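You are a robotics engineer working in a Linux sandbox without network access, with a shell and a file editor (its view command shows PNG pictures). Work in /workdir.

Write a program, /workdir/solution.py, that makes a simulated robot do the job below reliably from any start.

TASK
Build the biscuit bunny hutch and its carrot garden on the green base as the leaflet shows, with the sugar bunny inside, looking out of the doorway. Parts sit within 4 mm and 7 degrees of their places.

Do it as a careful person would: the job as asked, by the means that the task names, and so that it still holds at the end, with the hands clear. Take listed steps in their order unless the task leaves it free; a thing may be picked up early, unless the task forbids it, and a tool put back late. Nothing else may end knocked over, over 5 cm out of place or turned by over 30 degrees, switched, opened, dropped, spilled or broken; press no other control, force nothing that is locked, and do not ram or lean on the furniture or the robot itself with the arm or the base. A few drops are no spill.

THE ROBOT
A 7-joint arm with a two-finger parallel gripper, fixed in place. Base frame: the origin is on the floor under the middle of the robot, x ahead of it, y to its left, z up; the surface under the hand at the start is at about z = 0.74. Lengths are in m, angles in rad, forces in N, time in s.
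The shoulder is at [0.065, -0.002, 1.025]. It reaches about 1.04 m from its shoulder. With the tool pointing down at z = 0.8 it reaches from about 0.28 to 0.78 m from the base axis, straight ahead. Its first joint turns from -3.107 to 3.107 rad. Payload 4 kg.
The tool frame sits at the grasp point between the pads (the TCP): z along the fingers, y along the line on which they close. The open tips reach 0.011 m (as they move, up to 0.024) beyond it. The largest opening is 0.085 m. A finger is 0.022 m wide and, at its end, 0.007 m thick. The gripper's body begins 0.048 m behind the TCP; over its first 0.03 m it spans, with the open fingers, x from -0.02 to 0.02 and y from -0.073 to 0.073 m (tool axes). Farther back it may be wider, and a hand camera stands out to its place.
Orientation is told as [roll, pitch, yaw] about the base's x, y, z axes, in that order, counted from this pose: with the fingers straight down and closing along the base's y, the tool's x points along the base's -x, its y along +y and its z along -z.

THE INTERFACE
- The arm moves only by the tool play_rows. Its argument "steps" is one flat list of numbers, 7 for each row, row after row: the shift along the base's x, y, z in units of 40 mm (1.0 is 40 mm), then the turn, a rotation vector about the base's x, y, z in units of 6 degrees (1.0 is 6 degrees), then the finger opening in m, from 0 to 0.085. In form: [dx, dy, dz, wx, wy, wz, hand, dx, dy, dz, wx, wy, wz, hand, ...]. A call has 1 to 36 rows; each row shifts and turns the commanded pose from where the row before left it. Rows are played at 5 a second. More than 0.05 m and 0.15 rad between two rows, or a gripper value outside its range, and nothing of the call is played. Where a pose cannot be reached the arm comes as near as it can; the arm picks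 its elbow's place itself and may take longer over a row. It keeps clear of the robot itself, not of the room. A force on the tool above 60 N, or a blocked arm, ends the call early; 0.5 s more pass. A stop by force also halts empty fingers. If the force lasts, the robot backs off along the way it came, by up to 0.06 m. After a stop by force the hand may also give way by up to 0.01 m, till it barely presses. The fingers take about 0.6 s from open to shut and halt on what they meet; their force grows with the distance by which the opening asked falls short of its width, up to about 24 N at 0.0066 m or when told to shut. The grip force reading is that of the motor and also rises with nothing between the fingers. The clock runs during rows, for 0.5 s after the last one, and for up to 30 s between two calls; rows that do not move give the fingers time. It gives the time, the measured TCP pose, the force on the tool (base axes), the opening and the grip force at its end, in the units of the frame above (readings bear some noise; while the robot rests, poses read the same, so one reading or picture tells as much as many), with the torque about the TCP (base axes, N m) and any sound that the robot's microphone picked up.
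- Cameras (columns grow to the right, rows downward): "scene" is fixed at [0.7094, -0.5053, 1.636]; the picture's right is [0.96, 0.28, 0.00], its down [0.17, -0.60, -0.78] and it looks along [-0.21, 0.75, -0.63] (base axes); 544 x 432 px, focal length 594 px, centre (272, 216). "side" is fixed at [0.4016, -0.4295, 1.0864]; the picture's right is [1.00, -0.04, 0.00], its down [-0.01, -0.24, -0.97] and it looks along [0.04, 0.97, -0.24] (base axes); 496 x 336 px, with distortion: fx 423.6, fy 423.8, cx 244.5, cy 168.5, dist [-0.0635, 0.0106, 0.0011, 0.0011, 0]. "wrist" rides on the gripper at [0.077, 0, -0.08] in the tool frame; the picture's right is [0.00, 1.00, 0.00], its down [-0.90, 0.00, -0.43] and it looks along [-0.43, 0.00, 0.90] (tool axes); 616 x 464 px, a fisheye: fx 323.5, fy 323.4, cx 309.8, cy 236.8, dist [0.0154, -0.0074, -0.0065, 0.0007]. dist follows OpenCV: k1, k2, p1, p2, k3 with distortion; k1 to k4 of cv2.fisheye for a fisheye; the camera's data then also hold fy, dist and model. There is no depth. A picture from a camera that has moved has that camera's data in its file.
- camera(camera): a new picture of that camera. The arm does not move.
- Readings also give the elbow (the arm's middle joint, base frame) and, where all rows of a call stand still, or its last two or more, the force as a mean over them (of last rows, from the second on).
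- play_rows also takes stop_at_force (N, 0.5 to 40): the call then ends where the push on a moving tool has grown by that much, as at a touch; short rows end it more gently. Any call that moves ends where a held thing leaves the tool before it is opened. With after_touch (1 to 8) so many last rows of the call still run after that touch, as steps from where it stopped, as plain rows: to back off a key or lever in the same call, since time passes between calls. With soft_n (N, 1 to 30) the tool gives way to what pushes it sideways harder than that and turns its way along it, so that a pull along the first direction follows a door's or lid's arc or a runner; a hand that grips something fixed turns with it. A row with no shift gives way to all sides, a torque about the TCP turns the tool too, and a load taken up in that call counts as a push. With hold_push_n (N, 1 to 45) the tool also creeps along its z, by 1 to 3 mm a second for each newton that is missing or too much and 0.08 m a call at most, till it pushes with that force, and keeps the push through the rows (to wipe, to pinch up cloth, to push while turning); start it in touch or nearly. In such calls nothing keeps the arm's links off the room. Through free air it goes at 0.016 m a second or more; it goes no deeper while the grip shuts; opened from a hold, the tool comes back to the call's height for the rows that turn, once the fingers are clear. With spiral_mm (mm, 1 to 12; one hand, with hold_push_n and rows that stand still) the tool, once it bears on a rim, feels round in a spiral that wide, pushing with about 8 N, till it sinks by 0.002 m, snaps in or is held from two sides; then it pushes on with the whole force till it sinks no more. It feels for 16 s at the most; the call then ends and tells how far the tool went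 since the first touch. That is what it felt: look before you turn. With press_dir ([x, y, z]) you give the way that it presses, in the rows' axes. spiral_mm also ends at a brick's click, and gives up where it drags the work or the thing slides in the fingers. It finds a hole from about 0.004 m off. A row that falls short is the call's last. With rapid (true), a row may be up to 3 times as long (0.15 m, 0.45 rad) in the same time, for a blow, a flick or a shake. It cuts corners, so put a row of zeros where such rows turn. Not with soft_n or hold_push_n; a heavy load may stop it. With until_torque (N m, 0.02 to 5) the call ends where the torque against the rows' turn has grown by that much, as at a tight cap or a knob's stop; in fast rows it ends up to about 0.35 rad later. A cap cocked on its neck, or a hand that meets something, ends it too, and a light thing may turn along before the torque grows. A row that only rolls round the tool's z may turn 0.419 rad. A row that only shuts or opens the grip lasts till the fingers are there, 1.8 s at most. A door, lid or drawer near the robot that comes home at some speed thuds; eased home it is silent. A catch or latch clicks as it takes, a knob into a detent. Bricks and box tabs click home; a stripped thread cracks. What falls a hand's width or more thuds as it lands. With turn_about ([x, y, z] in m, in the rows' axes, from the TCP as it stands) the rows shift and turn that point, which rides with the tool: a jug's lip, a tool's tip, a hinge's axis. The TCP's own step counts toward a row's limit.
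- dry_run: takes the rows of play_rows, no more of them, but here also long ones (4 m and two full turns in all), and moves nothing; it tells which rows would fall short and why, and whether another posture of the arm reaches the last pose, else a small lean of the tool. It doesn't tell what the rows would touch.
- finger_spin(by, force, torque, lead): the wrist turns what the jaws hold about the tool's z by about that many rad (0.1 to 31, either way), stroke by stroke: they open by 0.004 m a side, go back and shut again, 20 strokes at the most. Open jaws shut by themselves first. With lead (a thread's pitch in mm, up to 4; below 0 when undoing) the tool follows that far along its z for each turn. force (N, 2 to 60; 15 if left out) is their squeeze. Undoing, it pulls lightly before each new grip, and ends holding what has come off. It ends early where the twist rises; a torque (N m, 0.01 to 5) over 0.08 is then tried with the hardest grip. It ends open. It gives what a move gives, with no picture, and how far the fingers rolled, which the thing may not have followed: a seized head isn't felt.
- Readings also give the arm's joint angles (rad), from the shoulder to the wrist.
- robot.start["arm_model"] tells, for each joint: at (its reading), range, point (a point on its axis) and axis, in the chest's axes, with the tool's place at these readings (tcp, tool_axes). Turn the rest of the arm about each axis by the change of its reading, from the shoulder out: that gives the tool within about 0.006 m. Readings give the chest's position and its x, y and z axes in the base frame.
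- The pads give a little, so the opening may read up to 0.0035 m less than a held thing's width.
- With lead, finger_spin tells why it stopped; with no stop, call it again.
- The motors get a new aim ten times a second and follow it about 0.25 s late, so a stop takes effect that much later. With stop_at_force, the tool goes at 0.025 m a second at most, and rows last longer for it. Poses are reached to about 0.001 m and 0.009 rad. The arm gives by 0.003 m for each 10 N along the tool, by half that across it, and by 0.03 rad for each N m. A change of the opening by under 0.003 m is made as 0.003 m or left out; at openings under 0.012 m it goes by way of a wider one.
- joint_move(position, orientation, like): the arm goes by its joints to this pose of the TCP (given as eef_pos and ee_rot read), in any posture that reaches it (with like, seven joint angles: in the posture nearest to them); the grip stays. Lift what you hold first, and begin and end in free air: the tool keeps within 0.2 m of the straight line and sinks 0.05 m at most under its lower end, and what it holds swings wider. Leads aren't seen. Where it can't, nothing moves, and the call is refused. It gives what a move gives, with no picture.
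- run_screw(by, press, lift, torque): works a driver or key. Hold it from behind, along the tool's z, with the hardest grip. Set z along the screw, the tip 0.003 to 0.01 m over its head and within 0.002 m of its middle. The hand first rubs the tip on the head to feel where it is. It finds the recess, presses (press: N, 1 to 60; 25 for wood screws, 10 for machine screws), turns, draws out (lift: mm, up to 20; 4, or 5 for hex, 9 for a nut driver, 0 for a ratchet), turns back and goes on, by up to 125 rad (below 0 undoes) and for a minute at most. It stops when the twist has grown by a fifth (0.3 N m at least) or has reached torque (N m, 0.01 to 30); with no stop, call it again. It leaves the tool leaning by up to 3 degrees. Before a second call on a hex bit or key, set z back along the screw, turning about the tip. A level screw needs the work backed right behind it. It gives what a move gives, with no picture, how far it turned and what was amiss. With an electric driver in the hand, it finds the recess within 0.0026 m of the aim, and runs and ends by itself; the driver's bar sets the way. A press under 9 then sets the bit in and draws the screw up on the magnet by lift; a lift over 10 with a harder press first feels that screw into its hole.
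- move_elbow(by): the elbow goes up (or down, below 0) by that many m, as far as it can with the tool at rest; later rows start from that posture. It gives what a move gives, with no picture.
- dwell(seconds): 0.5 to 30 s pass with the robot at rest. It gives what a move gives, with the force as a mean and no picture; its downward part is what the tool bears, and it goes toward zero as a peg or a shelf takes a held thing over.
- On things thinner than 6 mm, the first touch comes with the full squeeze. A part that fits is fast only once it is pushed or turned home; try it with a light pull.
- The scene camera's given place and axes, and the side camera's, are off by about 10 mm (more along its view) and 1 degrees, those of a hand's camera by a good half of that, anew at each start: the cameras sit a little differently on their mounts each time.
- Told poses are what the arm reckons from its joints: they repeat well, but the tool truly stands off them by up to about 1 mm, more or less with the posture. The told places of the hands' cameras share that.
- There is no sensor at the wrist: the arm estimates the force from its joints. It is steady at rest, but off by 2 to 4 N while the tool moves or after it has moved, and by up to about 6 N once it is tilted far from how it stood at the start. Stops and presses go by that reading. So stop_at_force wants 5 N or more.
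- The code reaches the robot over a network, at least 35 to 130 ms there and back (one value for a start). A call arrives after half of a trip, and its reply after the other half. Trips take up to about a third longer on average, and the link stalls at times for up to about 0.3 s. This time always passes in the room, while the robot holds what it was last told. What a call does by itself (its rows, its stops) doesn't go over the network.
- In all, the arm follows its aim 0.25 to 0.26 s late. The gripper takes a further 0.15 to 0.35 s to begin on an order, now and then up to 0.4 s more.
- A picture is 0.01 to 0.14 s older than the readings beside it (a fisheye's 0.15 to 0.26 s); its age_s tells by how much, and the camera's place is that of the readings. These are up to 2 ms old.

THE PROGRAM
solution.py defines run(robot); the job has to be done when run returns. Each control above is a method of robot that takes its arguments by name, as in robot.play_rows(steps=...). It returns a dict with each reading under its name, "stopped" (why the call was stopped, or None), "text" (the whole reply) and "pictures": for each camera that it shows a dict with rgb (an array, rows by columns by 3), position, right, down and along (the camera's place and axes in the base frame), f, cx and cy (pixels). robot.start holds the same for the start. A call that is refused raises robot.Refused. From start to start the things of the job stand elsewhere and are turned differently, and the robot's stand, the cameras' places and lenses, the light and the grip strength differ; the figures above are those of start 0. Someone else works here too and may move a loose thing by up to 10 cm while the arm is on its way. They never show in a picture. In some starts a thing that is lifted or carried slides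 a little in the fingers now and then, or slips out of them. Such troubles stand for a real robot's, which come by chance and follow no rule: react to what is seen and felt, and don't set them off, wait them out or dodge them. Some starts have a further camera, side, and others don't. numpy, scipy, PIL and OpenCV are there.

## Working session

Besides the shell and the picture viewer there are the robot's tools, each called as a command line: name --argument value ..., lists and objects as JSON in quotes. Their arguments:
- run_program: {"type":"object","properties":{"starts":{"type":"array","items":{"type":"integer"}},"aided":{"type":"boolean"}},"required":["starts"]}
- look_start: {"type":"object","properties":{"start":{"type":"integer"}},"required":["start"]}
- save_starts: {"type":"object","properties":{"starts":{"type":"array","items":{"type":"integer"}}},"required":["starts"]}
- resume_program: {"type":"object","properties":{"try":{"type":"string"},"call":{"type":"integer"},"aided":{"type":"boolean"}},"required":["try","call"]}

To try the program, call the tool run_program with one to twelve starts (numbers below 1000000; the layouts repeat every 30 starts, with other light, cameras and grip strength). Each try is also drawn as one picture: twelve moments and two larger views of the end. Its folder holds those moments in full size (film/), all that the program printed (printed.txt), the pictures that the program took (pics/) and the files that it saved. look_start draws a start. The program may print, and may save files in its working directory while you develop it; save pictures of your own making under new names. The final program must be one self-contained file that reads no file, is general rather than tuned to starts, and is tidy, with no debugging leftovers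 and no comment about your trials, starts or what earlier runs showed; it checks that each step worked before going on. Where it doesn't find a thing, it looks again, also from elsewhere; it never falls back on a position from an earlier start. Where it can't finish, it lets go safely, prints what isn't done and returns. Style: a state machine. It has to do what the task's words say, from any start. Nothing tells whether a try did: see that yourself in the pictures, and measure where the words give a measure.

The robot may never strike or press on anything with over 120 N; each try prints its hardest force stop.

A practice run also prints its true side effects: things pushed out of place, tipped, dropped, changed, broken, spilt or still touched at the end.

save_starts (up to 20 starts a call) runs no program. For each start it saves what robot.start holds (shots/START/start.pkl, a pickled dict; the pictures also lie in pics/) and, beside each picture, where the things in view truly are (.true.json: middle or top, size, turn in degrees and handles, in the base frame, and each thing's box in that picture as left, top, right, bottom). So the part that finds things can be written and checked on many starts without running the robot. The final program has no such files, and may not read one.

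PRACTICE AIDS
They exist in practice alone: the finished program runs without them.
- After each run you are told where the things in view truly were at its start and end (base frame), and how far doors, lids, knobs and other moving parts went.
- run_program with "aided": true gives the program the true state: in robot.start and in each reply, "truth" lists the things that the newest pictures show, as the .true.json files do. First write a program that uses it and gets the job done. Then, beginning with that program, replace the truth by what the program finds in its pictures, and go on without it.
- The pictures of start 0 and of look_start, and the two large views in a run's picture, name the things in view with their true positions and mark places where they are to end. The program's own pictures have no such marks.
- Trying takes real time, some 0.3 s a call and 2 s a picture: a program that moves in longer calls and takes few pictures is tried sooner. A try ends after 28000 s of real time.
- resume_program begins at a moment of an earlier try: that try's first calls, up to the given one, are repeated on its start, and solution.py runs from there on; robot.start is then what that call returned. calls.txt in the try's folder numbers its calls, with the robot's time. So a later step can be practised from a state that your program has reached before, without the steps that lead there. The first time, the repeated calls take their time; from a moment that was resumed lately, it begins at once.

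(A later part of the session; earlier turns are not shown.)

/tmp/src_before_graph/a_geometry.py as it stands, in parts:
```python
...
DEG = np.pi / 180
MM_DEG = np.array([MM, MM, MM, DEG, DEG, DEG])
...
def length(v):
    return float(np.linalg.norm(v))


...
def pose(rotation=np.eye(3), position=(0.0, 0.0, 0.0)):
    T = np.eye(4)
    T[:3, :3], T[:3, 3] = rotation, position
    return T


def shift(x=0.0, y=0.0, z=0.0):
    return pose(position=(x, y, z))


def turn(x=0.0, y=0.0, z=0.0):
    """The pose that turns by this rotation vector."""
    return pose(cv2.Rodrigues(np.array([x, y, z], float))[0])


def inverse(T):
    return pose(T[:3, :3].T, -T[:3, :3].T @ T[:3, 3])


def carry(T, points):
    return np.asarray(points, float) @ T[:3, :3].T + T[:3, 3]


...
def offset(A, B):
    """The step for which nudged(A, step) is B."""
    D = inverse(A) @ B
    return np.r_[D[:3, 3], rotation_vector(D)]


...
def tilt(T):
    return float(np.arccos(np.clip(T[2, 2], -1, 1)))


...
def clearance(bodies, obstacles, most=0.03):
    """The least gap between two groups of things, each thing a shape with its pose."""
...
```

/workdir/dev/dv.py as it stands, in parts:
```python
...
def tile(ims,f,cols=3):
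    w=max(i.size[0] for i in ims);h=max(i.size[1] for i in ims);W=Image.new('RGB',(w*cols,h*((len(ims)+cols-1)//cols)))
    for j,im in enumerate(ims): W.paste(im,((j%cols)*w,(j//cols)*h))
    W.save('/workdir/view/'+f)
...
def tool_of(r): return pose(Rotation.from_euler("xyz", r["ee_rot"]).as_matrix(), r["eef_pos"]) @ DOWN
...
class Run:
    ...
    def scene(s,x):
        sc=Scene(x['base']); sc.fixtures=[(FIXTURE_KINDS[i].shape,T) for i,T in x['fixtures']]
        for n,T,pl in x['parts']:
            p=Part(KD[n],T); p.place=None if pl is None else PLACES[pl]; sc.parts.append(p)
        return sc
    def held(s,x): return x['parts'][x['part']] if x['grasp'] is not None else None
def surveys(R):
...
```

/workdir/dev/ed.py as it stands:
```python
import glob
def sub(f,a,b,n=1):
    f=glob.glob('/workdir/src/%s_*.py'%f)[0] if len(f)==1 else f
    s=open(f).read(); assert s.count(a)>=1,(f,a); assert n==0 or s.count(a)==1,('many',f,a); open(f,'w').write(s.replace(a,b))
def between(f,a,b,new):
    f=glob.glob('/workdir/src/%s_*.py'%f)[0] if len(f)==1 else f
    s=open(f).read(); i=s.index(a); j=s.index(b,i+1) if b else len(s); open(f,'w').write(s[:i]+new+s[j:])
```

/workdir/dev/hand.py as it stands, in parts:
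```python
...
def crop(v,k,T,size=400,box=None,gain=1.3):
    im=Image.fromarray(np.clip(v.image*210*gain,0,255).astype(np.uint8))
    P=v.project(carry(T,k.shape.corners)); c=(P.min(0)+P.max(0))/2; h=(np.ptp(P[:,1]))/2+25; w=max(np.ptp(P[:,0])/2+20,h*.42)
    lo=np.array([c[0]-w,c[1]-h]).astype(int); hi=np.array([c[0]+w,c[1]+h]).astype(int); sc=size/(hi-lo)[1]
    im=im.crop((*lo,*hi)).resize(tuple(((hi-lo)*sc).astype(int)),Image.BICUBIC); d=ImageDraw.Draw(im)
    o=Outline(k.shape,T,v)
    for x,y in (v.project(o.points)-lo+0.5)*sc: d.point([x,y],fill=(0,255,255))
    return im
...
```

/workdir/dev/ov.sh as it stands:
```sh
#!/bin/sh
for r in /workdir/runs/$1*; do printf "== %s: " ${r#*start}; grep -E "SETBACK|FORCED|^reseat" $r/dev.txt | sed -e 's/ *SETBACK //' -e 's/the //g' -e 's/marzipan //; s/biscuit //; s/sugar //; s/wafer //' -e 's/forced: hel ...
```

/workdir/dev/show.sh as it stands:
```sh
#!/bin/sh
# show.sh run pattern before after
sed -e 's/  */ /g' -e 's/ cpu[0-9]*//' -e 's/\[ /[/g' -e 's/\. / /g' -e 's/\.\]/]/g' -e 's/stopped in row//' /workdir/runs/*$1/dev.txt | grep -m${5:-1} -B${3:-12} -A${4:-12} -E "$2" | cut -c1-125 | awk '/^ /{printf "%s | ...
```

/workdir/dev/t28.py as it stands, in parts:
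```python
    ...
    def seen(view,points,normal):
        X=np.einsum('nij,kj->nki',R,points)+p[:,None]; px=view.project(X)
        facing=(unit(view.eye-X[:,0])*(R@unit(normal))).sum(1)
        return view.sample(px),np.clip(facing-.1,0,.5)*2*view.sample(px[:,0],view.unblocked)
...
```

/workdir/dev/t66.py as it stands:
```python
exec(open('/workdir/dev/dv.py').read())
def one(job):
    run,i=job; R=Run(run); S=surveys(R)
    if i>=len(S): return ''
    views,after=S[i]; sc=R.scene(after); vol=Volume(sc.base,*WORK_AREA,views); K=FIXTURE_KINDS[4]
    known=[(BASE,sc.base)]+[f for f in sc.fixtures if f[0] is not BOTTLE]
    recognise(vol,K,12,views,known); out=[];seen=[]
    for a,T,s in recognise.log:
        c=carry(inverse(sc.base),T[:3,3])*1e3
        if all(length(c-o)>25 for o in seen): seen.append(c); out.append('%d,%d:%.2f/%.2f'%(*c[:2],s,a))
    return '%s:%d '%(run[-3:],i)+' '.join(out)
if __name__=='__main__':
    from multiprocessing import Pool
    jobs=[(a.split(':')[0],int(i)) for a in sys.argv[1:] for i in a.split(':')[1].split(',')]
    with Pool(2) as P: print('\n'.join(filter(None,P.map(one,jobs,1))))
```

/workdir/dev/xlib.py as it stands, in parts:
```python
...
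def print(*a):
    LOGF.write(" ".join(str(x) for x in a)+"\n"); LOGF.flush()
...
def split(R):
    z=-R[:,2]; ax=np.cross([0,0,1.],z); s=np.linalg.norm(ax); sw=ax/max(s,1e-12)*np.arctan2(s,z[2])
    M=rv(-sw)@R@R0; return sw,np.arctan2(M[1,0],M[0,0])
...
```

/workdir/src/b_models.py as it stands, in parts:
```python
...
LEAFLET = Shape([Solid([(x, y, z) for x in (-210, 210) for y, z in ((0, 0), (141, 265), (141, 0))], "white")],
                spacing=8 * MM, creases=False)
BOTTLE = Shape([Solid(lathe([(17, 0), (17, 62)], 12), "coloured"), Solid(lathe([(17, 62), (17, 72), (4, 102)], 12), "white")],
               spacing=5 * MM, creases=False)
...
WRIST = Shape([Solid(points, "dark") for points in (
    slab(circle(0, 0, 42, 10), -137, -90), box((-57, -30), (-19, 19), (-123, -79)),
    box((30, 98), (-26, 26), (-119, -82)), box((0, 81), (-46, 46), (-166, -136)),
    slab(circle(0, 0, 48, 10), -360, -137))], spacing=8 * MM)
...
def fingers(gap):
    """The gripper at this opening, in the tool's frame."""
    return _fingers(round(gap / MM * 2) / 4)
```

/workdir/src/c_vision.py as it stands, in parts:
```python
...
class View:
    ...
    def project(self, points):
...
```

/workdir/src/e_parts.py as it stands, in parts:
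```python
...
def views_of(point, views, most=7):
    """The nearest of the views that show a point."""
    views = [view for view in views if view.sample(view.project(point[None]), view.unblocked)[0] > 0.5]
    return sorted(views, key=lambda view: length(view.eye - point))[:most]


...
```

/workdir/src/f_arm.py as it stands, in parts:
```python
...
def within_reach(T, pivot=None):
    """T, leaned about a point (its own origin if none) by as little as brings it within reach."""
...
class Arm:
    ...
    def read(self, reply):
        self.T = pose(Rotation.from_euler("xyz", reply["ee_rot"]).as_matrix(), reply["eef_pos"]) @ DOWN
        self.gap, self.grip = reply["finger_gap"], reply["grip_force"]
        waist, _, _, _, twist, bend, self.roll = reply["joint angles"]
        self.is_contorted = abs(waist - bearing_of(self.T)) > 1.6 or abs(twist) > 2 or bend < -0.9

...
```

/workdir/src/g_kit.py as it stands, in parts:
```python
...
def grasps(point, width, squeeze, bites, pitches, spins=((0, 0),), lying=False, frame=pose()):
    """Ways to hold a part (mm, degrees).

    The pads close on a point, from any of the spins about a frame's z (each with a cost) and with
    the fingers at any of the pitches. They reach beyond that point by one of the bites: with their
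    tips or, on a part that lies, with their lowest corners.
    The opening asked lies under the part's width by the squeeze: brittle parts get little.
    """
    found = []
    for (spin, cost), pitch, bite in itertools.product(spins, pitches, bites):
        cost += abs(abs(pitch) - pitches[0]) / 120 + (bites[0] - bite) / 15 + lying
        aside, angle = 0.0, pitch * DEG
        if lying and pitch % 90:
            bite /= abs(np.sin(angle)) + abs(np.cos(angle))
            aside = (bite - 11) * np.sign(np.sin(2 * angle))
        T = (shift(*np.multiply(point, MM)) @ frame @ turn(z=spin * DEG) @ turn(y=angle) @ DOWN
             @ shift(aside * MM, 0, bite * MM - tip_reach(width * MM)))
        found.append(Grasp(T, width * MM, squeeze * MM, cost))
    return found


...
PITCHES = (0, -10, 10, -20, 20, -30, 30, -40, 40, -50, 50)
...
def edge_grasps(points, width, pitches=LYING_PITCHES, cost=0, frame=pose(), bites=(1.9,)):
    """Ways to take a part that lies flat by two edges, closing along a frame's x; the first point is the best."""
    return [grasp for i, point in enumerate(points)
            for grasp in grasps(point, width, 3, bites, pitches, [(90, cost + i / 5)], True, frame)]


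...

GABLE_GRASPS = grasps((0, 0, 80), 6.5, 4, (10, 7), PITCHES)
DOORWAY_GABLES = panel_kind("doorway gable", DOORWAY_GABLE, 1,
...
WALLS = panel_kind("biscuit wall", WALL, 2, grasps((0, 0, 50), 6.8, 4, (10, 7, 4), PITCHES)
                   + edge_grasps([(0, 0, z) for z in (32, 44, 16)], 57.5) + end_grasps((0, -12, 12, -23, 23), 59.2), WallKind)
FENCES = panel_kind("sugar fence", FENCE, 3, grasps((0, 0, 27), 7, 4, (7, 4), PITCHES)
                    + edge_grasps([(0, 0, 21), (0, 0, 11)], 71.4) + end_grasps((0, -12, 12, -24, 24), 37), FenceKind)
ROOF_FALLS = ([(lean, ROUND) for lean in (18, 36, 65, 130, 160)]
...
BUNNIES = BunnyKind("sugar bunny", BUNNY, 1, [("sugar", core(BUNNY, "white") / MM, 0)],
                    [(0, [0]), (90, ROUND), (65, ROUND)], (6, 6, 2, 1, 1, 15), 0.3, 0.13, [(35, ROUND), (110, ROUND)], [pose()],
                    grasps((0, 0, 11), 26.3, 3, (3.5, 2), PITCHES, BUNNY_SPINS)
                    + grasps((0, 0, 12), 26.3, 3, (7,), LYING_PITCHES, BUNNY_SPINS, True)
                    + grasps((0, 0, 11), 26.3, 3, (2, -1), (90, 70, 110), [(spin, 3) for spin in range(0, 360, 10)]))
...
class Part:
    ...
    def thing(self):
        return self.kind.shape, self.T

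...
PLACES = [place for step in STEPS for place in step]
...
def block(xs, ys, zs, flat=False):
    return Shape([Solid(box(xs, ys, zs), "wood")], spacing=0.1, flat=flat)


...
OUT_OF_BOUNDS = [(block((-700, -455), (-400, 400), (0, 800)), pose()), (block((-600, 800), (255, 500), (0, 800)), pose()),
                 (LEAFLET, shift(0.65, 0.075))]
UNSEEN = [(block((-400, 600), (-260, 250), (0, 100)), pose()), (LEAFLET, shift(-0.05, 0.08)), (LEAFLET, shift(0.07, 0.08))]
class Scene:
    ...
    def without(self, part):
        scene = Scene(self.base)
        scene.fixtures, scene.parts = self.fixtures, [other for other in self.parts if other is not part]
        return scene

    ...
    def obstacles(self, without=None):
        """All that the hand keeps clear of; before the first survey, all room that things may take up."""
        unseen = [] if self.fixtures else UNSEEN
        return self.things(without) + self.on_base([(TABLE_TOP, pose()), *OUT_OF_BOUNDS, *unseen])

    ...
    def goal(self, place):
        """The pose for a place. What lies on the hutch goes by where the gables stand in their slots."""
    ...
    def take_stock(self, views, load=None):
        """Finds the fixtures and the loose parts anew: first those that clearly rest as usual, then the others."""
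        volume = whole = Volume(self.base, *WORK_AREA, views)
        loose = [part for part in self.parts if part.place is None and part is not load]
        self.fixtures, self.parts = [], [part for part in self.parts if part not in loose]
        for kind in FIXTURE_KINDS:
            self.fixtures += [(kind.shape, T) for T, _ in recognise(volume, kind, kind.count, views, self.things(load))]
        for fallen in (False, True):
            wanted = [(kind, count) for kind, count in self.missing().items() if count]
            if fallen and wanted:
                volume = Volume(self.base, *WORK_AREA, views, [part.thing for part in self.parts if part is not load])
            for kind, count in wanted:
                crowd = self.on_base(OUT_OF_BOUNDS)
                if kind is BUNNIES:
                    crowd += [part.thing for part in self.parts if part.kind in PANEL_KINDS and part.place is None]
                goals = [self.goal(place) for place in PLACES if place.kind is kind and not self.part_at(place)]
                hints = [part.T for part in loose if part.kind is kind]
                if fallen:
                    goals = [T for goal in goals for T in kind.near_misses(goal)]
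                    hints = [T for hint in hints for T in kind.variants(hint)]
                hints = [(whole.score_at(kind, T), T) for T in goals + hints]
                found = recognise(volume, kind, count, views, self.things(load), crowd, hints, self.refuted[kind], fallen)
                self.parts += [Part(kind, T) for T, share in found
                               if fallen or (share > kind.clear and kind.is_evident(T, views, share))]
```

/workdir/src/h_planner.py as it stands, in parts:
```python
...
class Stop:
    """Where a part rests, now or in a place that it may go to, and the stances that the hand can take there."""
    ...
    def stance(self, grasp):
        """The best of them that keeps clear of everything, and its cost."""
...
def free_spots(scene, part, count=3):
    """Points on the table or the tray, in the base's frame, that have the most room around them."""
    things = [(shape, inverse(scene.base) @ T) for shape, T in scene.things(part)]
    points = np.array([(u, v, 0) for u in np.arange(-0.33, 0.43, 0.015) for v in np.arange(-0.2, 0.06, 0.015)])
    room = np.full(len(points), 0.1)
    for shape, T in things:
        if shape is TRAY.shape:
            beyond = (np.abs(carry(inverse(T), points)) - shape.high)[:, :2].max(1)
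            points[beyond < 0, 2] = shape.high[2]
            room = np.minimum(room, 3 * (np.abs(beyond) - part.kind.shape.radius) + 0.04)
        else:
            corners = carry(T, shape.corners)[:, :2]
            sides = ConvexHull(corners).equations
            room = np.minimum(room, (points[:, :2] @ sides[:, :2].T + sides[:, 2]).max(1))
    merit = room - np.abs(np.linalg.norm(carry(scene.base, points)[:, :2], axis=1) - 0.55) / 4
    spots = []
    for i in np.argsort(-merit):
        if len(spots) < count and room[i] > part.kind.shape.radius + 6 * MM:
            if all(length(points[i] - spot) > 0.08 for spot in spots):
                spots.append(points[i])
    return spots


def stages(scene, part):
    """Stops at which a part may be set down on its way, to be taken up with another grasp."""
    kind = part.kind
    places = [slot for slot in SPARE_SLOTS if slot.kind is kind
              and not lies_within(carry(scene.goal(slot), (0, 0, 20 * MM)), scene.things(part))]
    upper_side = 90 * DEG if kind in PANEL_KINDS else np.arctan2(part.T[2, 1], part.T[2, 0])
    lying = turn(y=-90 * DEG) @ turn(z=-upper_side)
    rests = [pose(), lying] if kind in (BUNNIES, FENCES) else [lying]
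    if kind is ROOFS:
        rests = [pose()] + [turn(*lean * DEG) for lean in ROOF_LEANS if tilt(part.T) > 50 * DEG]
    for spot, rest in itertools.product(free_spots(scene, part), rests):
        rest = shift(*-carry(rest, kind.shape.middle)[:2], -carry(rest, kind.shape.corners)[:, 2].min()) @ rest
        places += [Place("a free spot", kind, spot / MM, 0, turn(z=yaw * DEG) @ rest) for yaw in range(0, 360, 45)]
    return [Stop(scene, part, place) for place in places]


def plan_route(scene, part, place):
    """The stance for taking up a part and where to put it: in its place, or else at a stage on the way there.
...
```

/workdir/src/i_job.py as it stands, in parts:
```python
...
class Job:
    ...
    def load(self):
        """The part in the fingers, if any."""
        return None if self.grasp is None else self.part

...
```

```bash
cd /workdir && export OMP_NUM_THREADS=1 && cat src/b_models.py | head -120; ls shots | wc -l; python - <<'E'
import json,glob
f=sorted(glob.glob('/workdir/shots/0/pics/*.true.json'));print(f)
t=json.load(open(f[0]));print([x['name'] for x in (t if isinstance(t,list) else t['things'])])
E
```

```text
# ---------------------------------------------------------------------------------------------
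# The kit, what stands around it, and the hand (outlines in mm)
# ---------------------------------------------------------------------------------------------

TABLE = 0.74
SLOPE = 32 * DEG

# name: (log red/green, log blue/green), their spreads, the least brightness
COLOURS = {
    "green": ((-0.53, -0.69), (0.25, 0.3), 0.1),
    "biscuit": ((0.39, -0.62), (0.12, 0.24), 0.1),
    "orange": ((0.7, -1.15), (0.2, 0.45), 0.08),
    "yellow": ((0.09, -0.75), (0.1, 0.33), 0.15),
    "pink": ((0.37, 0.14), (0.2, 0.17), 0.15),
    "rose": ((0.48, 0.08), (0.3, 0.17), 0.15),
    "wafer": ((0.2, -0.45), (0.11, 0.2), 0.4),
    "cocoa": ((0.4, -0.5), (0.25, 0.35), 0.03),
    "lime": ((-0.3, -0.72), (0.2, 0.3), 0.06),
    "leaf": ((-0.45, -0.85), (0.45, 0.5), 0.04),
    "white": ((0.04, -0.06), (0.12, 0.18), 0.38),
    "wood": ((0.23, -0.35), (0.09, 0.15), 0.1),
}

SLOTS = ([rectangle(-60, y, 90.3, 8.4) for y in (-37, 37)] + [rectangle(x, 0, 8.4, 59.8) for x in (-99, -21)]
         + [rectangle(62, y, 74.4, 8.4) for y in (-50, 50)] + [rectangle(112, 0, 8.4, 74.4)]
         + [circle(x, y, 7, 14) for x in (40, 80) for y in (-19, 19)])
BASE = Shape([Solid(slab(rounded(256, 132, 5), 0, 16), "green")],
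             Marks(SLOTS, 16, "green", "hollow", 3 * MM), spacing=4 * MM, creases=False, flat=True)


def gable_shape(doorway):
    """A gable: the slopes end in hooks that hold the roof."""
    def eave(along, above):
        return along * np.cos(SLOPE) + above * np.sin(SLOPE), 95 - along * np.sin(SLOPE) + above * np.cos(SLOPE)

    right, left = mirrored([eave(56, 0), eave(56, -8)])
    outlines = [[(0, 95), *right, *left], *mirrored([eave(56, 6), eave(62, 6), (44, 45.5), eave(56, -14)])]
    if doorway:
        outlines += mirrored([(18.5, 0), (44, 0), (44, 62), (18.5, 62)])
        outlines += mirrored([(18.5, 40.5), (15.7, 50.3), (18.5, 62)])
        outlines += mirrored([(15.7, 50.3), (8.7, 56.8), (18.5, 62)])
        outlines += mirrored([(8.7, 56.8), (0, 59), (0, 62), (18.5, 62)])
    else:
        outlines.append(rectangle(0, 31, 88, 62))
    return Shape([Solid(panel(outline, 6), "biscuit") for outline in outlines])


def fence_shape():
    pickets = [[(x - 5.95, 31), (x - 5.95, 32.5), (x, 37.3), (x + 5.95, 32.5), (x + 5.95, 31)]
               for x in (np.arange(6) - 2.5) * 11.9]
    return Shape([Solid(panel(outline, 6.4), "yellow") for outline in [rectangle(0, 16.25, 71.4, 32.5), *pickets]])


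def roll_shape():
    cuts = np.r_[-45, np.repeat(np.arange(-36, 37, 12), 2) + np.tile([-1.5, 1.5], 7), 45]
    return Shape([Solid(slab(circle(0, 0, 6.5 + i % 2 / 10, 12), *cuts[i:i + 2]), ("wafer", "cocoa")[i % 2])
                  for i in range(15)], spacing=3 * MM)


def bunny_shape():
    """The bunny looks along its -y."""
    solids = [Solid(lathe([(12, 0), (13, 5.8), (13.3, 11.5), (11.6, 16.2), (9.6, 20.1), (6.3, 24)]), "white"),
              Solid(egg((0, -2.5, 29.6), (9.2, 9.2, 8.3)), "white"),
              Solid(egg((0, 12, 9.3), (3.2, 3.2, 3.2), 4, 8), "white"),
              Solid(egg((0, -11.9, 29), (1.5, 0.5, 1.2), 3, 6), "rose")]
    for x in (-4.3, 4.3):
        eye = carry(turn(-0.3, 0, x / 9), egg((0, 0, 0), (1.3, 0.3, 1.3), 3, 8)) + (x, -10.6, 32.1)
        solids += [Solid(egg((x, -0.3, 43), (3.6, 1.6, 8.4), 6, 8), "white"),
                   Solid(egg((x, -2.1, 43), (1.8, 0.3, 6), 5, 6), "rose"), Solid(eye, "dark")]
    return Shape(solids, creases=False)


WINDOW_GABLE, DOORWAY_GABLE = gable_shape(False), gable_shape(True)
WALL = Shape([Solid(panel(rectangle(0, 29.6, 57.5, 59.2), 6.2), "biscuit")])
FENCE, ROLL, BUNNY = fence_shape(), roll_shape(), bunny_shape()
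ROOF = Shape([Solid(slab(rectangle(0, 0, 53.2, 97.2), 0, 5.8), "biscuit"),
              Solid(slab(rectangle(0, 0, 49.8, 93.8), 5.9, 7.3), "pink"),
              Solid(lathe([(7.4, 7.4), (7.4, 19.2), (5.9, 21.9), (2.5, 23.3)], 16), "lime")], spacing=2.5 * MM, creases=False)
CARROT = Shape([Solid(lathe([(4, 0), (6.1, 12), (7.4, 27), (6.9, 32.7), (3.7, 34.8)], 16), "orange"),
                Solid(lathe([(2, 33.8), (5.4, 46), (3.9, 47)], 8), "leaf")], creases=False)

LEAFLET = Shape([Solid([(x, y, z) for x in (-210, 210) for y, z in ((0, 0), (141, 265), (141, 0))], "white")],
                spacing=8 * MM, creases=False)
BOTTLE = Shape([Solid(lathe([(17, 0), (17, 62)], 12), "coloured"), Solid(lathe([(17, 62), (17, 72), (4, 102)], 12), "white")],
               spacing=5 * MM, creases=False)

WIDE_OPEN = 0.085
WRIST = Shape([Solid(points, "dark") for points in (
    slab(circle(0, 0, 42, 10), -137, -90), box((-57, -30), (-19, 19), (-123, -79)),
    box((30, 98), (-26, 26), (-119, -82)), box((0, 81), (-46, 46), (-166, -136)),
    slab(circle(0, 0, 48, 10), -360, -137))], spacing=8 * MM)


def tip_reach(gap):
    """How far the finger tips stand beyond the TCP at this opening."""
    return np.sqrt(57.5 ** 2 - (gap / MM / 2 - 5.5) ** 2) * MM - 33.3 * MM


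@lru_cache(maxsize=None)
def _fingers(half):
    tip = tip_reach(2 * half * MM) / MM
    pieces = [box((-11, 11), (half, half + 7), (tip - 38, tip)),
              box((-7.5, 7.5), (half + 7, half + 13.5), (tip - 38, tip - 6)),
              box((-15, 15), (half, half + 32), (tip - 52, tip - 36)) + box((-19, 19), (6, 66 + half / 5), (-85, -60))]
    return Shape([Solid(np.multiply(piece, (1, side, 1)), "dark") for piece in pieces for side in (-1, 1)]
                 + [Solid(box((-20, 20), (-42, 42), (-100, -48)), "dark")], spacing=4 * MM)


def fingers(gap):
    """The gripper at this opening, in the tool's frame."""
    return _fingers(round(gap / MM * 2) / 4)
38
['/workdir/shots/0/pics/000_scene.true.json', '/workdir/shots/0/pics/000_side.true.json', '/workdir/shots/0/pics/000_wrist.true.json']
['garden base', 'window gable', 'doorway gable', 'biscuit wall', 'biscuit wall', 'sugar fence', 'sugar fence', 'sugar fence', 'marzipan carrot', 'marzipan carrot', 'marzipan carrot', 'marzipan carrot', 'biscuit roof', 'biscuit roof', 'wafer roll', 'sugar bunny']
```

```bash
cd /workdir && export OMP_NUM_THREADS=1 && grep -h "stock fix" runs/022_*/dev.txt | cut -c1-20 | sort | uniq -c; for r in runs/022_*; do echo $r $(grep -h "stock fix" $r/dev.txt | cut -c14-18 | tr '\n' ' '); done; python dev/t66.py 022_start252:0,1 022_start243:0 022_start249:0
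```

```text
     15    stock fix 11111 a
     55    stock fix 11112 a
     12    stock fix 11113 a
      7    stock fix 11114 a
runs/022_start242
runs/022_start243 11112 11112 11113 11112 11112 11113 11114 11112 11112 11112 11113
runs/022_start244 11113 11112 11114 11113 11112 11112 11112
runs/022_start245 11112 11112 11112 11112 11112 11112
runs/022_start246 11113 11112 11113 11114 11113 11112 11112 11114 11113 11114
runs/022_start247 11112 11112 11112 11112 11111 11112 11111 11111 11111 11112 11112
runs/022_start248 11112 11112 11112 11112 11112 11112 11112 11112 11112
runs/022_start249 11112 11112 11112 11113 11112 11112 11112 11112 11113 11112 11112 11112 11112 11112 11112 11112 11112
runs/022_start250 11114 11113 11114
runs/022_start251 11112 11112
runs/022_start252 11112 11111 11111 11111 11111 11111 11111 11111 11111 11111 11111 11111
runs/022_start253 11112
252:0 466,26:0.30/0.34 465,-93:0.25/0.34 474,97:0.29/0.07 146,-107:0.23/0.06 190,8:0.21/0.06 247,97:0.22/0.05 -391,-164:0.21/0.03
252:1 465,26:0.32/0.38 464,-88:0.24/0.22 242,101:0.23/0.06 471,94:0.21/0.05 -393,-161:0.21/0.04
243:0 443,25:0.35/0.36 441,-93:0.29/0.33 459,96:0.33/0.06 501,24:0.20/0.08 214,120:0.21/0.06 228,95:0.26/0.04 -218,86:0.21/0.03
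249:0 448,21:0.36/0.36 447,-98:0.31/0.37 460,95:0.31/0.09 462,67:0.21/0.06 239,101:0.21/0.05 -386,-154:0.21/0.03
```

```bash
cd /workdir && export OMP_NUM_THREADS=1 && cat > dev/t67.py <<'E'
# bottles drawn in the overviews
exec(open('/workdir/dev/dv.py').read())
ims=[]
for arg in sys.argv[1:]:
    run,i=arg.split(':'); R=Run(run); views,after=surveys(R)[int(i)]; sc=R.scene(after)
    c=carry(sc.base,(.48,-.04,.05))
    for v in views_of(c,views)[:2]:
        u=v.project(c[None])[0]; r=min(.17/length(v.eye-c)*323,200)
        ims.append(Image.fromarray(np.clip(v.image*210,0,255).astype(np.uint8)).crop((u[0]-r,u[1]-r,u[0]+r,u[1]+r)).resize((300,300),Image.BICUBIC))
tile(ims,'a.png',4)
E
python dev/t67.py 022_start252:0 022_start243:0 022_start249:0 022_start247:0
```

```text
(no output)
```

View /workdir/view/a.png

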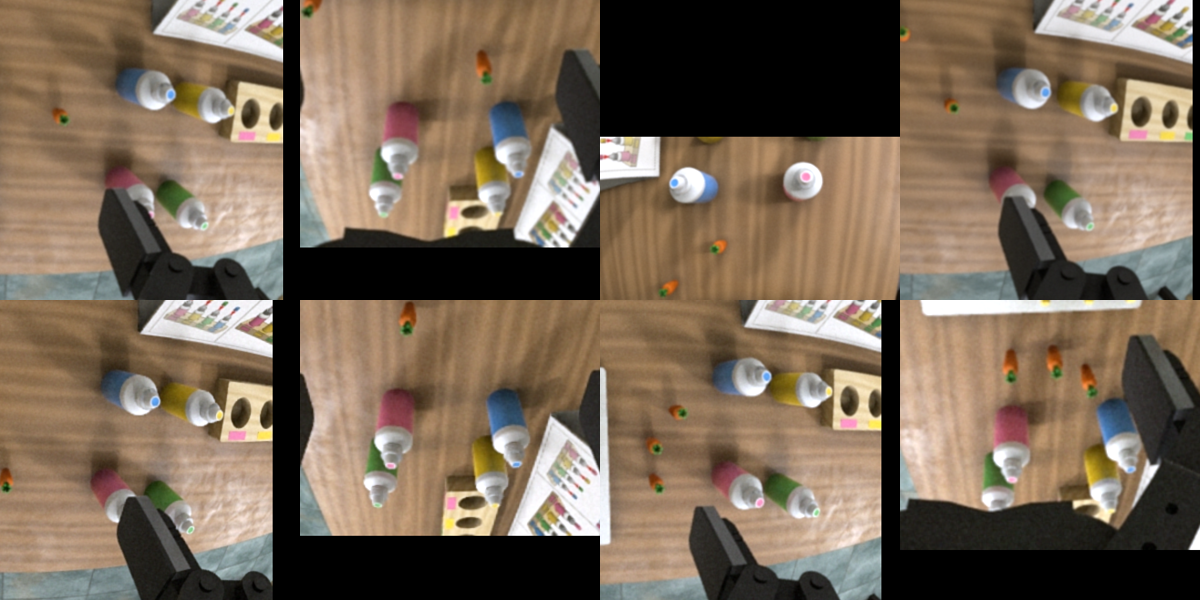

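```bash
cd /workdir && export OMP_NUM_THREADS=1 && cat dev/t55.py dev/t62.py dev/t30.py; python dev/t55.py 022_start243 022_start246 022_start247 022_start249 022_start252
```

```text
exec(open('/workdir/dev/dv.py').read())
ims=[]
for run in sys.argv[1:]:
    R=Run(run); S=[x for x in R.snaps if x['what']=='state']; seen=[]
    for a,b in zip(S,S[1:]):
        if a['state']=='approach' and b['state']=='choose' and a['call']==b['call']:
            sc=R.scene(a); p=sc.parts[a['part']]; B=inverse(sc.base)
            v=R.view([x for x in R.views if x['call']<=a['call']][-2])
            t=min([t for t in v.truth if t['name']==p.kind.name],key=lambda t:length(t['centre']-p.centre))
            if any(length(p.centre-c)<.02 for c in seen) or length(t['centre']-p.centre)>.012: continue
            seen.append(p.centre)
            st=Stop(sc,p); n=[(len(st.within_reach(g))>0,st.stance(g)[0] is not None) for g in p.kind.grasps]
            print(run[-3:],a['call'],p.kind.name,(carry(B,p.centre)*1e3).round(),'axis',(B@p.T)[:3,2],'err',((p.centre-t['centre'])*1e3).round(),t['tilt'],'grasps',np.sum(n,0),len(n))
            ims.append(draw(v,[p.thing],size=300,pad=60))
tile(ims,'a.png')
exec(open('/workdir/dev/dv.py').read())
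F=pickle.load(open('/workdir/dev/falls.pkl','rb'))
for i in map(int,sys.argv[1:]):
    x=F[i]; sc=Run.scene(None,x); p=sc.parts[x['part']]; st=Stop(sc,p); why={}
    for g in p.kind.grasps:
        for s in st.within_reach(g):
            if not fits_around(p.kind,g,s.opening-g.width): k='self'
            elif s.crowding(st.obstacles)<np.inf: k='ok'
            else:
                jaws=[(fingers(g.width),s.held),(fingers(s.opening),s.loose)]
                k='ground' if clearance(jaws,[t for t in st.obstacles if t[0].flat],.003)<.0004 else 'other' if clearance(jaws,[t for t in st.obstacles if not t[0].flat],.003)<.0007 else 'wrist'
            k='%.0f%s'%(g.width*1e3,k); why[k]=why.get(k,0)+1
    print(i,why)
exec(open('/workdir/dev/dv.py').read())
sys.path.insert(0,'/workdir'); from tools_truth import truth as TR
def truth_scene(i):
    tr=TR(i); B=tpose([t for t in tr if t['name']=='garden base'][0]); sc=Scene(B)
    for t in tr:
        if t['name'] in KD:
            T=truth_pose(t); k=KD[t['name']]
            if t['tilt']>20:
                T=shift(*t['centre'])@turn(z=(t['yaw'])*DEG)@turn(x=t['tilt']*DEG)@shift(*-k.shape.middle)
            sc.parts.append(Part(k,T))
    g=[p for p in sc.parts if p.kind is WINDOW_GABLES][0].T; f=[p for p in sc.parts if p.kind is FENCES][0].T
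    sc.fixtures=[(LEAFLET,B@shift(.01,.09)),(FIXTURE_KINDS[1].shape,g@shift(0,-.075,-.004)),(FIXTURE_KINDS[2].shape,f@shift(0,-.083,-.004)),(FIXTURE_KINDS[3].shape,B@shift(0,-.148,0))]+[(BOTTLE,B@shift(u,v)) for u,v in((.443,.026),(.443,-.093))]
    return sc
def route(sc,p,pl):
    s=''
    for hop in range(4):
        a,to=plan_route(sc,p,pl)
        if a is None: return s+'NONE'
        b,c=Stop(sc,p,to).stance(a.grasp)
        if to is not pl or a.cost+c>2 or hop: s+='>%s%d/%d'%('' if to is pl else to.name[-2:],180-tilt(a.held)/DEG+.5,180-tilt(b.held)/DEG+.5)+('l%d'%(max(a.lean,b.lean)/DEG+.5) if a.lean or b.lean else '')
        p.T=sc.goal(to)
        if to is pl: return s
    return s+'LOOP'
if __name__=='__main__':
  for i in map(int,sys.argv[1:]) if sys.argv[1:] else range(30):
    sc=truth_scene(i); s='%2d '%i; t0=time.time()
    for pl in PLACES:
        p=[p for p in sc.parts if p.kind is pl.kind and not p.place][0]; r=route(sc,p,pl)
        if r: s+='%s%s '%(pl.kind.name[-4:],r)
        p.T=sc.goal(pl); p.place=pl
    print(s,'%.0fs'%(time.time()-t0),flush=True)
243 205 biscuit wall [-264. -207.   30.] axis [-1.    0.03  0.  ] err [ 0.  0. -1.] 90 grasps [6 0] 100
246 176 biscuit wall [-257. -143.   29.] axis [-0.97 -0.24 -0.01] err [ 0. -0. -0.] 90 grasps [18  0] 100
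247 544 marzipan carrot [281. -35.  22.] axis [-0.96  0.27  0.01] err [-0. -0.  0.] 90 grasps [82  0] 117
```

View /workdir/view/a.png

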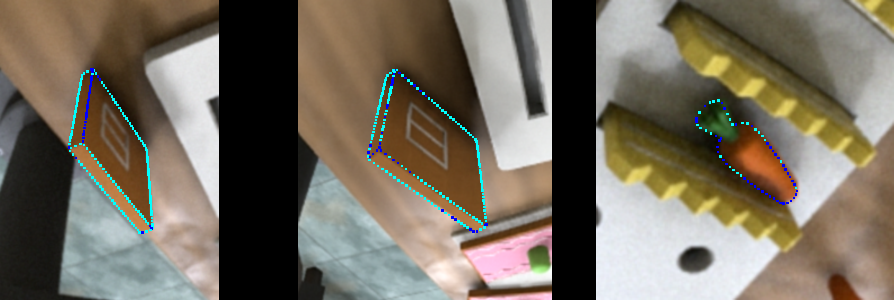

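```bash
cd /workdir && export OMP_NUM_THREADS=1 && cat > /tmp/e.py <<'E'
exec(open('/workdir/dev/ed.py').read())
sub('g','cost += abs(abs(pitch) - pitches[0]) / 120','cost += abs(abs(pitch) - abs(pitches[0])) / 120')
sub('g','''GABLE_GRASPS = grasps(''','''def corner_grasps(x, z, width, pitches):
    """Ways to pinch a corner of a panel that stands on a side edge or on its head."""
    return [grasp for side in (1, -1)
            for grasp in grasps((side * x, 0, z), width, 4, (7,), np.multiply(side, pitches), [(0, 1.5)])]


GABLE_GRASPS = grasps(''')
sub('g','''                   + edge_grasps([(0, 0, z) for z in (32, 44, 16)], 57.5)''','''                   + corner_grasps(19, 49, 6.8, (45, 35, 60, 90)) + corner_grasps(19, 10, 6.8, (135, 115, 90, 160))
                   + edge_grasps([(0, 0, z) for z in (32, 44, 16)], 57.5)''')
sub('g','''grasps((0, 0, 27), 7, 4, (7, 4), PITCHES)
''','''grasps((0, 0, 27), 7, 4, (7, 4), PITCHES) + corner_grasps(27, 26, 7, (45, 35, 60, 90))
''')
sub('h','''    rests = [pose(), lying] if kind in (BUNNIES, FENCES) else [lying]
''','''    rests = [lying] + {BUNNIES: [pose()], FENCES: [pose()], WALLS: [turn(y=90 * DEG)]}.get(kind, [])
''')
sub('h','np.arange(-0.33, 0.43, 0.015)','np.arange(-0.33, 0.37, 0.015)')
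sub('g','''                 (LEAFLET, shift(0.65, 0.075))]''','''                 (block((485, 800), (-400, 400), (0, 102)), pose()), (LEAFLET, shift(0.65, 0.075))]''')
sub('g','''        self.fixtures, self.parts = [], [part for part in self.parts if part not in loose]
''','''        self.parts = [part for part in self.parts if part not in loose]
        # The bottles hide one another, so those that have been seen are kept.
        self.fixtures = [thing for thing in self.fixtures if thing[0] is BOTTLE]
''')
E
python /tmp/e.py; cat > dev/t68.py <<'E'
# routes for parts that were stuck
exec(open('/workdir/dev/dv.py').read())
for run in sys.argv[1:]:
    R=Run(run); S=[x for x in R.snaps if x['what']=='state']; seen=[]
    for a,b in zip(S,S[1:]):
        if a['state']=='approach' and b['state']=='choose' and a['call']==b['call']:
            sc=R.scene(a); p=sc.parts[a['part']]; B=inverse(sc.base)
            if any(length(p.centre-c)<.02 for c in seen): continue
            seen.append(p.centre); pl=PLACES[a['place']]; t0=time.time()
            s,to=plan_route(sc,p,pl)
            print(run[-3:],a['call'],p.kind.name,(carry(B,p.centre)*1e3).round(),to and to.name,s and '%.1f slant %.0f'%(s.cost,180-tilt(s.held)/DEG),'%.0fs'%(time.time()-t0))
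            if s is None:
                for o in sorted(sc.parts,key=lambda o:length(o.centre-p.centre))[1:4]:
                    x=plan_route(sc,o,None)
                    print('   ',o.kind.name,(carry(B,o.centre)*1e3).round(),o.place,'route without',bool(plan_route(sc.without(o),p,pl)[0]),'movable',x[1] and x[1].name)
E
python dev/t68.py 022_start243 022_start246 022_start247
```

```text
243 205 biscuit wall [-264. -207.   30.] a free spot 0.0 slant 0 2s
246 176 biscuit wall [-257. -143.   29.] a free spot 0.0 slant 1 2s
247 544 marzipan carrot [281. -35.  22.] None None 1s
    sugar fence [270. -49.  24.] None route without True movable a free spot
    sugar fence [270. -11.  24.] None route without False movable a spare slot
    sugar fence [270.  27.  24.] None route without False movable a free spot
```

```bash
cd /workdir && export OMP_NUM_THREADS=1 && cat > dev/t69.py <<'E'
exec(open('/workdir/dev/dv.py').read())
for run,call in (('022_start243',205),('022_start246',176)):
    R=Run(run); a=[x for x in R.snaps if x['what']=='state' and x['call']==call and x['state']=='approach'][0]
    sc=R.scene(a); p=sc.parts[a['part']]; pl=PLACES[a['place']]
    A,B=Stop(sc,p),Stop(sc,p,pl); print((inverse(sc.base)@p.T)[:3,:3].round(1).tolist(), pl.T[:3,3]*1e3)
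    for g in p.kind.grasps:
        if A.within_reach(g) and abs(g.width-.0068)<1e-4: print((g.T[:3,3]*1e3).round(),g.T[:3,2].round(1),'%.1f'%g.cost,'%.1f'%A.stance(g)[1],len(B.within_reach(g)),'%.1f'%B.stance(g)[1])
    for hop in range(4):
        s,to=plan_route(sc,p,pl); print('  ->',to.name,(s.grasp.T[:3,3]*1e3).round(),s.grasp.T[:3,2].round(1),to.T[2,:3].round(1)); p.T=sc.goal(to)
        if to is pl: break
E
python dev/t69.py; dev/show.sh 022_start247 "cannot be taken" 14 3
```

```text
[[-0.0, -0.0, -1.0], [0.0, -1.0, 0.0], [-1.0, -0.0, 0.0]] [-21.   0.   4.]
[-11.   0.  59.] [ 0.8  0.  -0.6] 0.4 inf 0 inf
[11.  0. 59.] [-0.8  0.  -0.6] 0.4 inf 1 5.1
[-13.   0.  61.] [ 0.8  0.  -0.6] 0.6 inf 0 inf
[13.  0. 61.] [-0.8  0.  -0.6] 0.6 inf 1 5.1
[-15.   0.  63.] [ 0.8  0.  -0.6] 0.8 inf 0 inf
[15.  0. 63.] [-0.8  0.  -0.6] 0.8 inf 1 5.1
[31.  0. -2.] [-0.7  0.   0.7] 1.5 5.1 0 inf
[-31.   0.  -2.] [0.7 0.  0.7] 1.5 5.6 0 inf
[34.  0. 58.] [-0.9  0.  -0.5] 1.6 inf 1 7.3
[-34.   0.  58.] [ 0.9  0.  -0.5] 1.6 inf 0 inf
[35.  0.  3.] [-0.9  0.   0.4] 1.7 0.4 0 inf
[-35.   0.   3.] [0.9 0.  0.4] 1.7 0.4 0 inf
[36.  0. 49.] [-1.  0. -0.] 1.9 0.0 0 inf
[-36.   0.  49.] [ 1.  0. -0.] 1.9 0.0 0 inf
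[36.  0. 10.] [-1.  0. -0.] 1.9 0.0 0 inf
[-36.   0.  10.] [ 1.  0. -0.] 1.9 0.0 0 inf
  -> a free spot [36.  0. 49.] [-1.  0. -0.] [-1.  0.  0.]
  -> a side wall [-7.  0. 62.] [ 0.5  0.  -0.9] [0. 0. 1.]
[[0.0, 0.2, -1.0], [0.0, -1.0, -0.2], [-1.0, -0.0, -0.0]] [-21.   0.   4.]
[-7.  0. 62.] [ 0.5  0.  -0.9] 0.2 inf 0 inf
[ 7.  0. 62.] [-0.5  0.  -0.9] 0.2 inf 1 1.2
[-9.  0. 61.] [ 0.6  0.  -0.8] 0.3 inf 0 inf
[ 9.  0. 61.] [-0.6  0.  -0.8] 0.3 inf 1 3.0
[-11.   0.  59.] [ 0.8  0.  -0.6] 0.4 inf 0 inf
[11.  0. 59.] [-0.8  0.  -0.6] 0.4 inf 1 4.8
[-9.  0. 65.] [ 0.5  0.  -0.9] 0.5 inf 0 inf
[ 9.  0. 65.] [-0.5  0.  -0.9] 0.5 inf 1 1.2
[-11.   0.  63.] [ 0.6  0.  -0.8] 0.5 inf 0 inf
[11.  0. 63.] [-0.6  0.  -0.8] 0.5 inf 1 3.0
[-13.   0.  61.] [ 0.8  0.  -0.6] 0.6 inf 0 inf
[13.  0. 61.] [-0.8  0.  -0.6] 0.6 inf 1 4.8
[-10.   0.  67.] [ 0.5  0.  -0.9] 0.7 inf 0 inf
[10.  0. 67.] [-0.5  0.  -0.9] 0.7 inf 1 1.2
[-13.   0.  65.] [ 0.6  0.  -0.8] 0.7 inf 0 inf
[13.  0. 65.] [-0.6  0.  -0.8] 0.7 inf 1 3.0
[-15.   0.  63.] [ 0.8  0.  -0.6] 0.8 inf 0 inf
[15.  0. 63.] [-0.8  0.  -0.6] 0.8 inf 1 4.8
[31.  0. 61.] [-0.7  0.  -0.7] 1.5 inf 1 4.1
[-31.   0.  61.] [ 0.7  0.  -0.7] 1.5 inf 0 inf
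[31.  0. -2.] [-0.7  0.   0.7] 1.5 1.0 0 inf
[-31.   0.  -2.] [0.7 0.  0.7] 1.5 1.0 0 inf
[29.  0. 63.] [-0.6  0.  -0.8] 1.6 inf 1 2.3
[-29.   0.  63.] [ 0.6  0.  -0.8] 1.6 inf 1 3.2
[34.  0. 58.] [-0.9  0.  -0.5] 1.6 inf 1 7.0
[-34.   0.  58.] [ 0.9  0.  -0.5] 1.6 inf 0 inf
[35.  0.  3.] [-0.9  0.   0.4] 1.7 0.4 0 inf
[-35.   0.   3.] [0.9 0.  0.4] 1.7 0.4 0 inf
[36.  0. 49.] [-1.  0. -0.] 1.9 0.0 0 inf
[-36.   0.  49.] [ 1.  0. -0.] 1.9 0.0 0 inf
[36.  0. 10.] [-1.  0. -0.] 1.9 0.0 0 inf
[-36.   0.  10.] [ 1.  0. -0.] 1.9 0.0 0 inf
  -> a free spot [36.  0. 49.] [-1.  0. -0.] [-1.  0.  0.]
  -> a side wall [ 9.  0. 61.] [-0.6  0.  -0.8] [0. 0. 1.]
 base 0.76 14574 [0 0.1 -0.1 0 0 0 ] | stock fix 11112 able: able: wall: ence:1,1,1 roof: roll: rrot:1,1,1 unny: door [0.38, 0.92] | fit t roof 0.42 0.34 [0.3 0 -0.6 -0.8 -2.4 0.1] err [0 0 -1] y0 t35/32  | off a roof [-1 -0.1 -1 3.2] | fit t roof 0.40 0.42 [-0.1 -0.1 -0.5 -0.2 -0.9 0.1] err [-1 -1 1] y0 t32/32  | off a roof [-1.1 0.7 0.3 0.5] | fit r roll 0.66 0.69 [0.4 -0.1 0 -0.1 -0.1 0 ] err [0 -1 0] y-64 t90/2  | off the wafer roll [-1.1 0.9 0.3 0.4] | fit carrot 0.36 0.35 [0.2 0 0.7 -0.1 0.2 0 ] err [0 0 1] y0 t1/0  | off a carrot [-1.1 -0.7 0.8 0.7] |
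choose [538] t1114:
locate marzipan carrot [538] t1114: fit carrot 0.48 0.57 [0.1 0 -0.2 -0.5 -0.9 0 ] err [0 0 0] y0 t90/90  |
approach [544] t1140: SETBACK the marzipan carrot cannot be taken |
choose [544] t1140:
locate marzipan carrot [544] t1140: fit carrot 0.48 0.48 [0.3 -0.5 -0.1 0 0 0 ] err [0 -1 1] y0 t0/0  |
```

```bash
cd /workdir && dev/ov.sh 022 700; dev/show.sh 022_start252 "met something" 14 12 | cut -c1-700; grep -c "met something" runs/02[012]*/dev.txt runs/019*/dev.txt | grep -v ":0"
```

```text
== 242:  arm fell short x7; base is not to be seen; arm fell short x7; base is not to be seen; arm fell short x8;
== 243:  FORCED wall 2; part is out of reach; wall stuck; no wall; wall stuck; no wall; wall stuck; no wall; wall stuck; no wall; wall stuck; no wall; wall stuck; no wall; wall stuck; no wall; wall stuck; no wall; wall stuck;
== 244:  SLIP; FORCED wall 3; SLIP; FORCED roof 10; SLIP; FORCED carrot 7;
== 245:  FORCED wall 1; wall staged; FORCED wall 5; not all parts are to be seen; reseat; FORCED roof 18; FORCED carrot 9;
== 246:  SLIP; wall stuck; no wall; wall stuck; no wall; wall stuck; no wall; wall stuck; no wall; wall stuck; no wall; wall stuck; no wall; wall stuck; no wall; wall stuck; no wall; wall stuck; no wall;
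== 247:  fingers have no room; bunny staged; FORCED roof 3; roof has moved; FORCED carrot 3; part is out of reach x2; carrot stuck; no carrot; carrot stuck; no carrot; carrot stuck; no carrot; part is out of reach; carrot staged x2; FORCED fence 13; fence staged; SLIP;
== 248:  bunny is not where it was; FORCED bunny 11; bunny is off its place; SLIP; FORCED wall 14; not all parts are to be seen; wall staged x2; FORCED wall 2; wall staged x2; FORCED carrot 24; SLIP; carrot staged;
== 249:  bunny is off its place; FORCED bunny 3; bunny staged; FORCED wall 30; not all parts are to be seen x2; no wall x12; wall staged;
== 250:  arm fell short x7; base is not to be seen; FORCED roof 9; FORCED fence 20;
== 251:  FORCED fence 7;
== 252:  FORCED bunny 14; bunny staged; fingers met something x4; bunny staged; FORCED wall 14; wall staged; wall has moved x10;
== 253:  gap 25.2 grip 6.4 |
carry_over [103] t229:
put [105] t238: put False [-0.5 0.4 -0.3] |
release [107] t241: SETBACK the sugar bunny is not yet in its place |
choose [110] t246:
locate sugar bunny [110] t246: fit bunny 0.60 0.66 [-1 -1.5 2.7 -9.5 1.7 0.8] err [1 0 -1] y0 t100/100 face 3.4 |
approach [118] t265: plan 1.6+0.9 to a free spot slant 60/40 lean 0.0/0.0 open 39 roll 2.2/-0.7 | fit bunny 0.61 0.62 [0 0.2 0.2 0.2 0.1 -0.5] err [1 -1 -1] y0 t100/100 face 5.5 |
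pick [121] t275: stop  7: the force on the tool changed by as much a | SETBACK the fingers met something |
locate sugar bunny [126] t281: fit bunny 0.59 0.66 [0.1 -0.2 -0.3 0 -0.3 -0.1] err [1 0 -1] y0 t100/100 face 3.3 |
approach [135] t307: plan 1.6+0.9 to a free spot slant 60/40 lean 0.0/0.0 open 39 roll 2.2/-0.7 | fit bunny 0.62 0.66 [0 0.1 0.1 0.1 0.2 -0.1] err [1 -1 -1] y0 t99/100 face 5.4 |
pick [138] t318: stop  6: the force on the tool changed by as much a | SETBACK the fingers met something |
locate sugar bunny [141] t322: fit bunny 0.57 0.67 [0.1 0.1 0 -0.1 -0.4 0 ] err [1 0 -1] y1 t100/100 face 3.3 |
approach [150] t348: plan 1.6+0.9 to a free spot slant 60/40 lean 0.0/0.0 open 39 roll 2.2/-0.7 |
runs/021_start240/dev.txt:1
runs/022_start252/dev.txt:4
```

```bash
cd /workdir && export OMP_NUM_THREADS=1 && python - <<'E'
exec(open('/workdir/dev/dv.py').read())
R=Run('022_start252')
for i in list(range(119,126))+list(range(136,141)):
    n,kw,r=R.L['calls'][i]
    if isinstance(r,dict) and 'eef_pos' in r: print(i+1,n,len(kw.get('steps',[]))//7,kw.get('stop_at_force'),np.round(r['eef_pos'],4),'F',np.round(r['force'],1),(r['stopped'] or '')[:150])
a=[x for x in R.snaps if x['what']=='state' and x['state']=='pick' and x['call']==121][0]
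sc=R.scene(a); p=sc.parts[a['part']]; s,to=plan_route(sc,p,PLACES[0]); print(s.held[:3,3]*1e3,s.clear[:3,3]*1e3,s.opening)
T=tool_of(R.L['calls'][123][2]) 
for i in (122,123,124):
    T=tool_of(R.L['calls'][i][2]); print(i+1,(offset(s.held,T)/MM_DEG).round(1),'part %.1f'%(1e3*clearance([(fingers(s.opening),T)],[p.thing],.02)),'others %.1f'%(1e3*clearance([(fingers(s.opening),T)],sc.obstacles(p),.02)),'wrist %.1f'%(1e3*clearance([(WRIST,T)],sc.obstacles(p),.05)))
E
dev/show.sh 022_start252 "wall has moved" 8 14 | cut -c1-500
```

```text
120 play_rows 22 None [0.68 0.1  0.79] F [2.4 0.1 4.4] 
122 play_rows 2 None [0.68 0.1  0.79] F [1.3 0.8 4.2] 
123 play_rows 2 None [0.68 0.1  0.79] F [1.7 0.4 2.7] 
124 play_rows 2 None [0.68 0.1  0.79] F [1.6 0.7 3.6] 
125 play_rows 9 8 [0.68 0.13 0.78] F [1.9 0.8 3.8] stopped in row 7: the force on the tool changed by as much as was asked; the commanded pose now lies on the row's line, as far along as the tool got
126 play_rows 4 None [0.68 0.1  0.79] F [1.5 2.4 4.9] 
137 play_rows 22 None [0.68 0.11 0.79] F [ 1.8 -0.4  4.4] 
139 play_rows 2 None [0.68 0.1  0.79] F [1.3 0.9 4.1] 
140 play_rows 9 8 [0.68 0.13 0.78] F [1.  1.8 3.6] stopped in row 6: the force on the tool changed by as much as was asked; the commanded pose now lies on the row's line, as far along as the tool got
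141 play_rows 4 None [0.68 0.1  0.79] F [1.1 1.8 3.7] 
[675.27 162.55 772.2 ] [678.38 170.69 816.35] 0.0393
123 [-60.4   0.5  -6.3  -0.   69.7  -0.3] part 16.8 others -49.1 wrist -50.1
124 [-59.7  -0.4  -6.5   0.1  70.1   0.2] part 16.0 others -49.6 wrist -49.7
125 [-34.4   0.2  -1.5  -0.5  69.9  -0.1] part 9.3 others -49.4 wrist -50.7

release [360] t776: SETBACK the biscuit wall is not yet in its place |
choose [363] t781:
locate biscuit wall [363] t781: fit t wall 0.39 0.34 [-0.7 0.4 0 0.4 0.3 -0.1] err [0 0 -1] y0 t90/90  |
approach [370] t801: plan 0.8+1.3 to a spare slot slant 40/50 lean 0.0/0.0 open 70 roll -0.7/-2.1 | fit t wall 0.31 0.02 [0 0 0 0.1 0 0 ] err [0 0 -1] y0 t90/90  | SETBACK the biscuit wall has moved |
survey [373] t806: base 0.72 18105 [0.1 -0.1 0 0 0 0.1] | stock fix 11111 able:1 able: wall:2 ence:1,1,1 roof:1,1 roll:1 rrot:1,1,1,1 unny: door [0.5, 1.0] | fit gable 0.38 0.35 [-1.3 0 -0.9 0.5 1 -0.6] err [0 0 -1] y-1 t2/0  | off the window gable [0.9 0.5 0 2.2] | fit t wall 0.45 0.46 [-0.6 -0.2 0 -0.3 0.1 0.1] err [0 1 -1] y0 t2/0  | off a side wall [-0.9 1.4 0.1 1.6] | fit bunny 0.42 0.42 [0.1 0.2 -0.2 0.7 0.3 -1.5] err [1 1 0] y-1 t0/0 face 1.5 | off the bunny [0.9 1.5 0.4 1 ] |
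choose [402] t863:
locate biscuit wall [402] t863: fit t wall 0.39 0.36 [1.9 1.1 0 1.9 -1.3 -5.3] err [0 0 -1] y0 t90/90  |
approach [409] t897: plan 0.8+1.4 to a spare slot slant 40/50 lean 0.0/0.0 open 70 roll -0.6/-2.1 |
```

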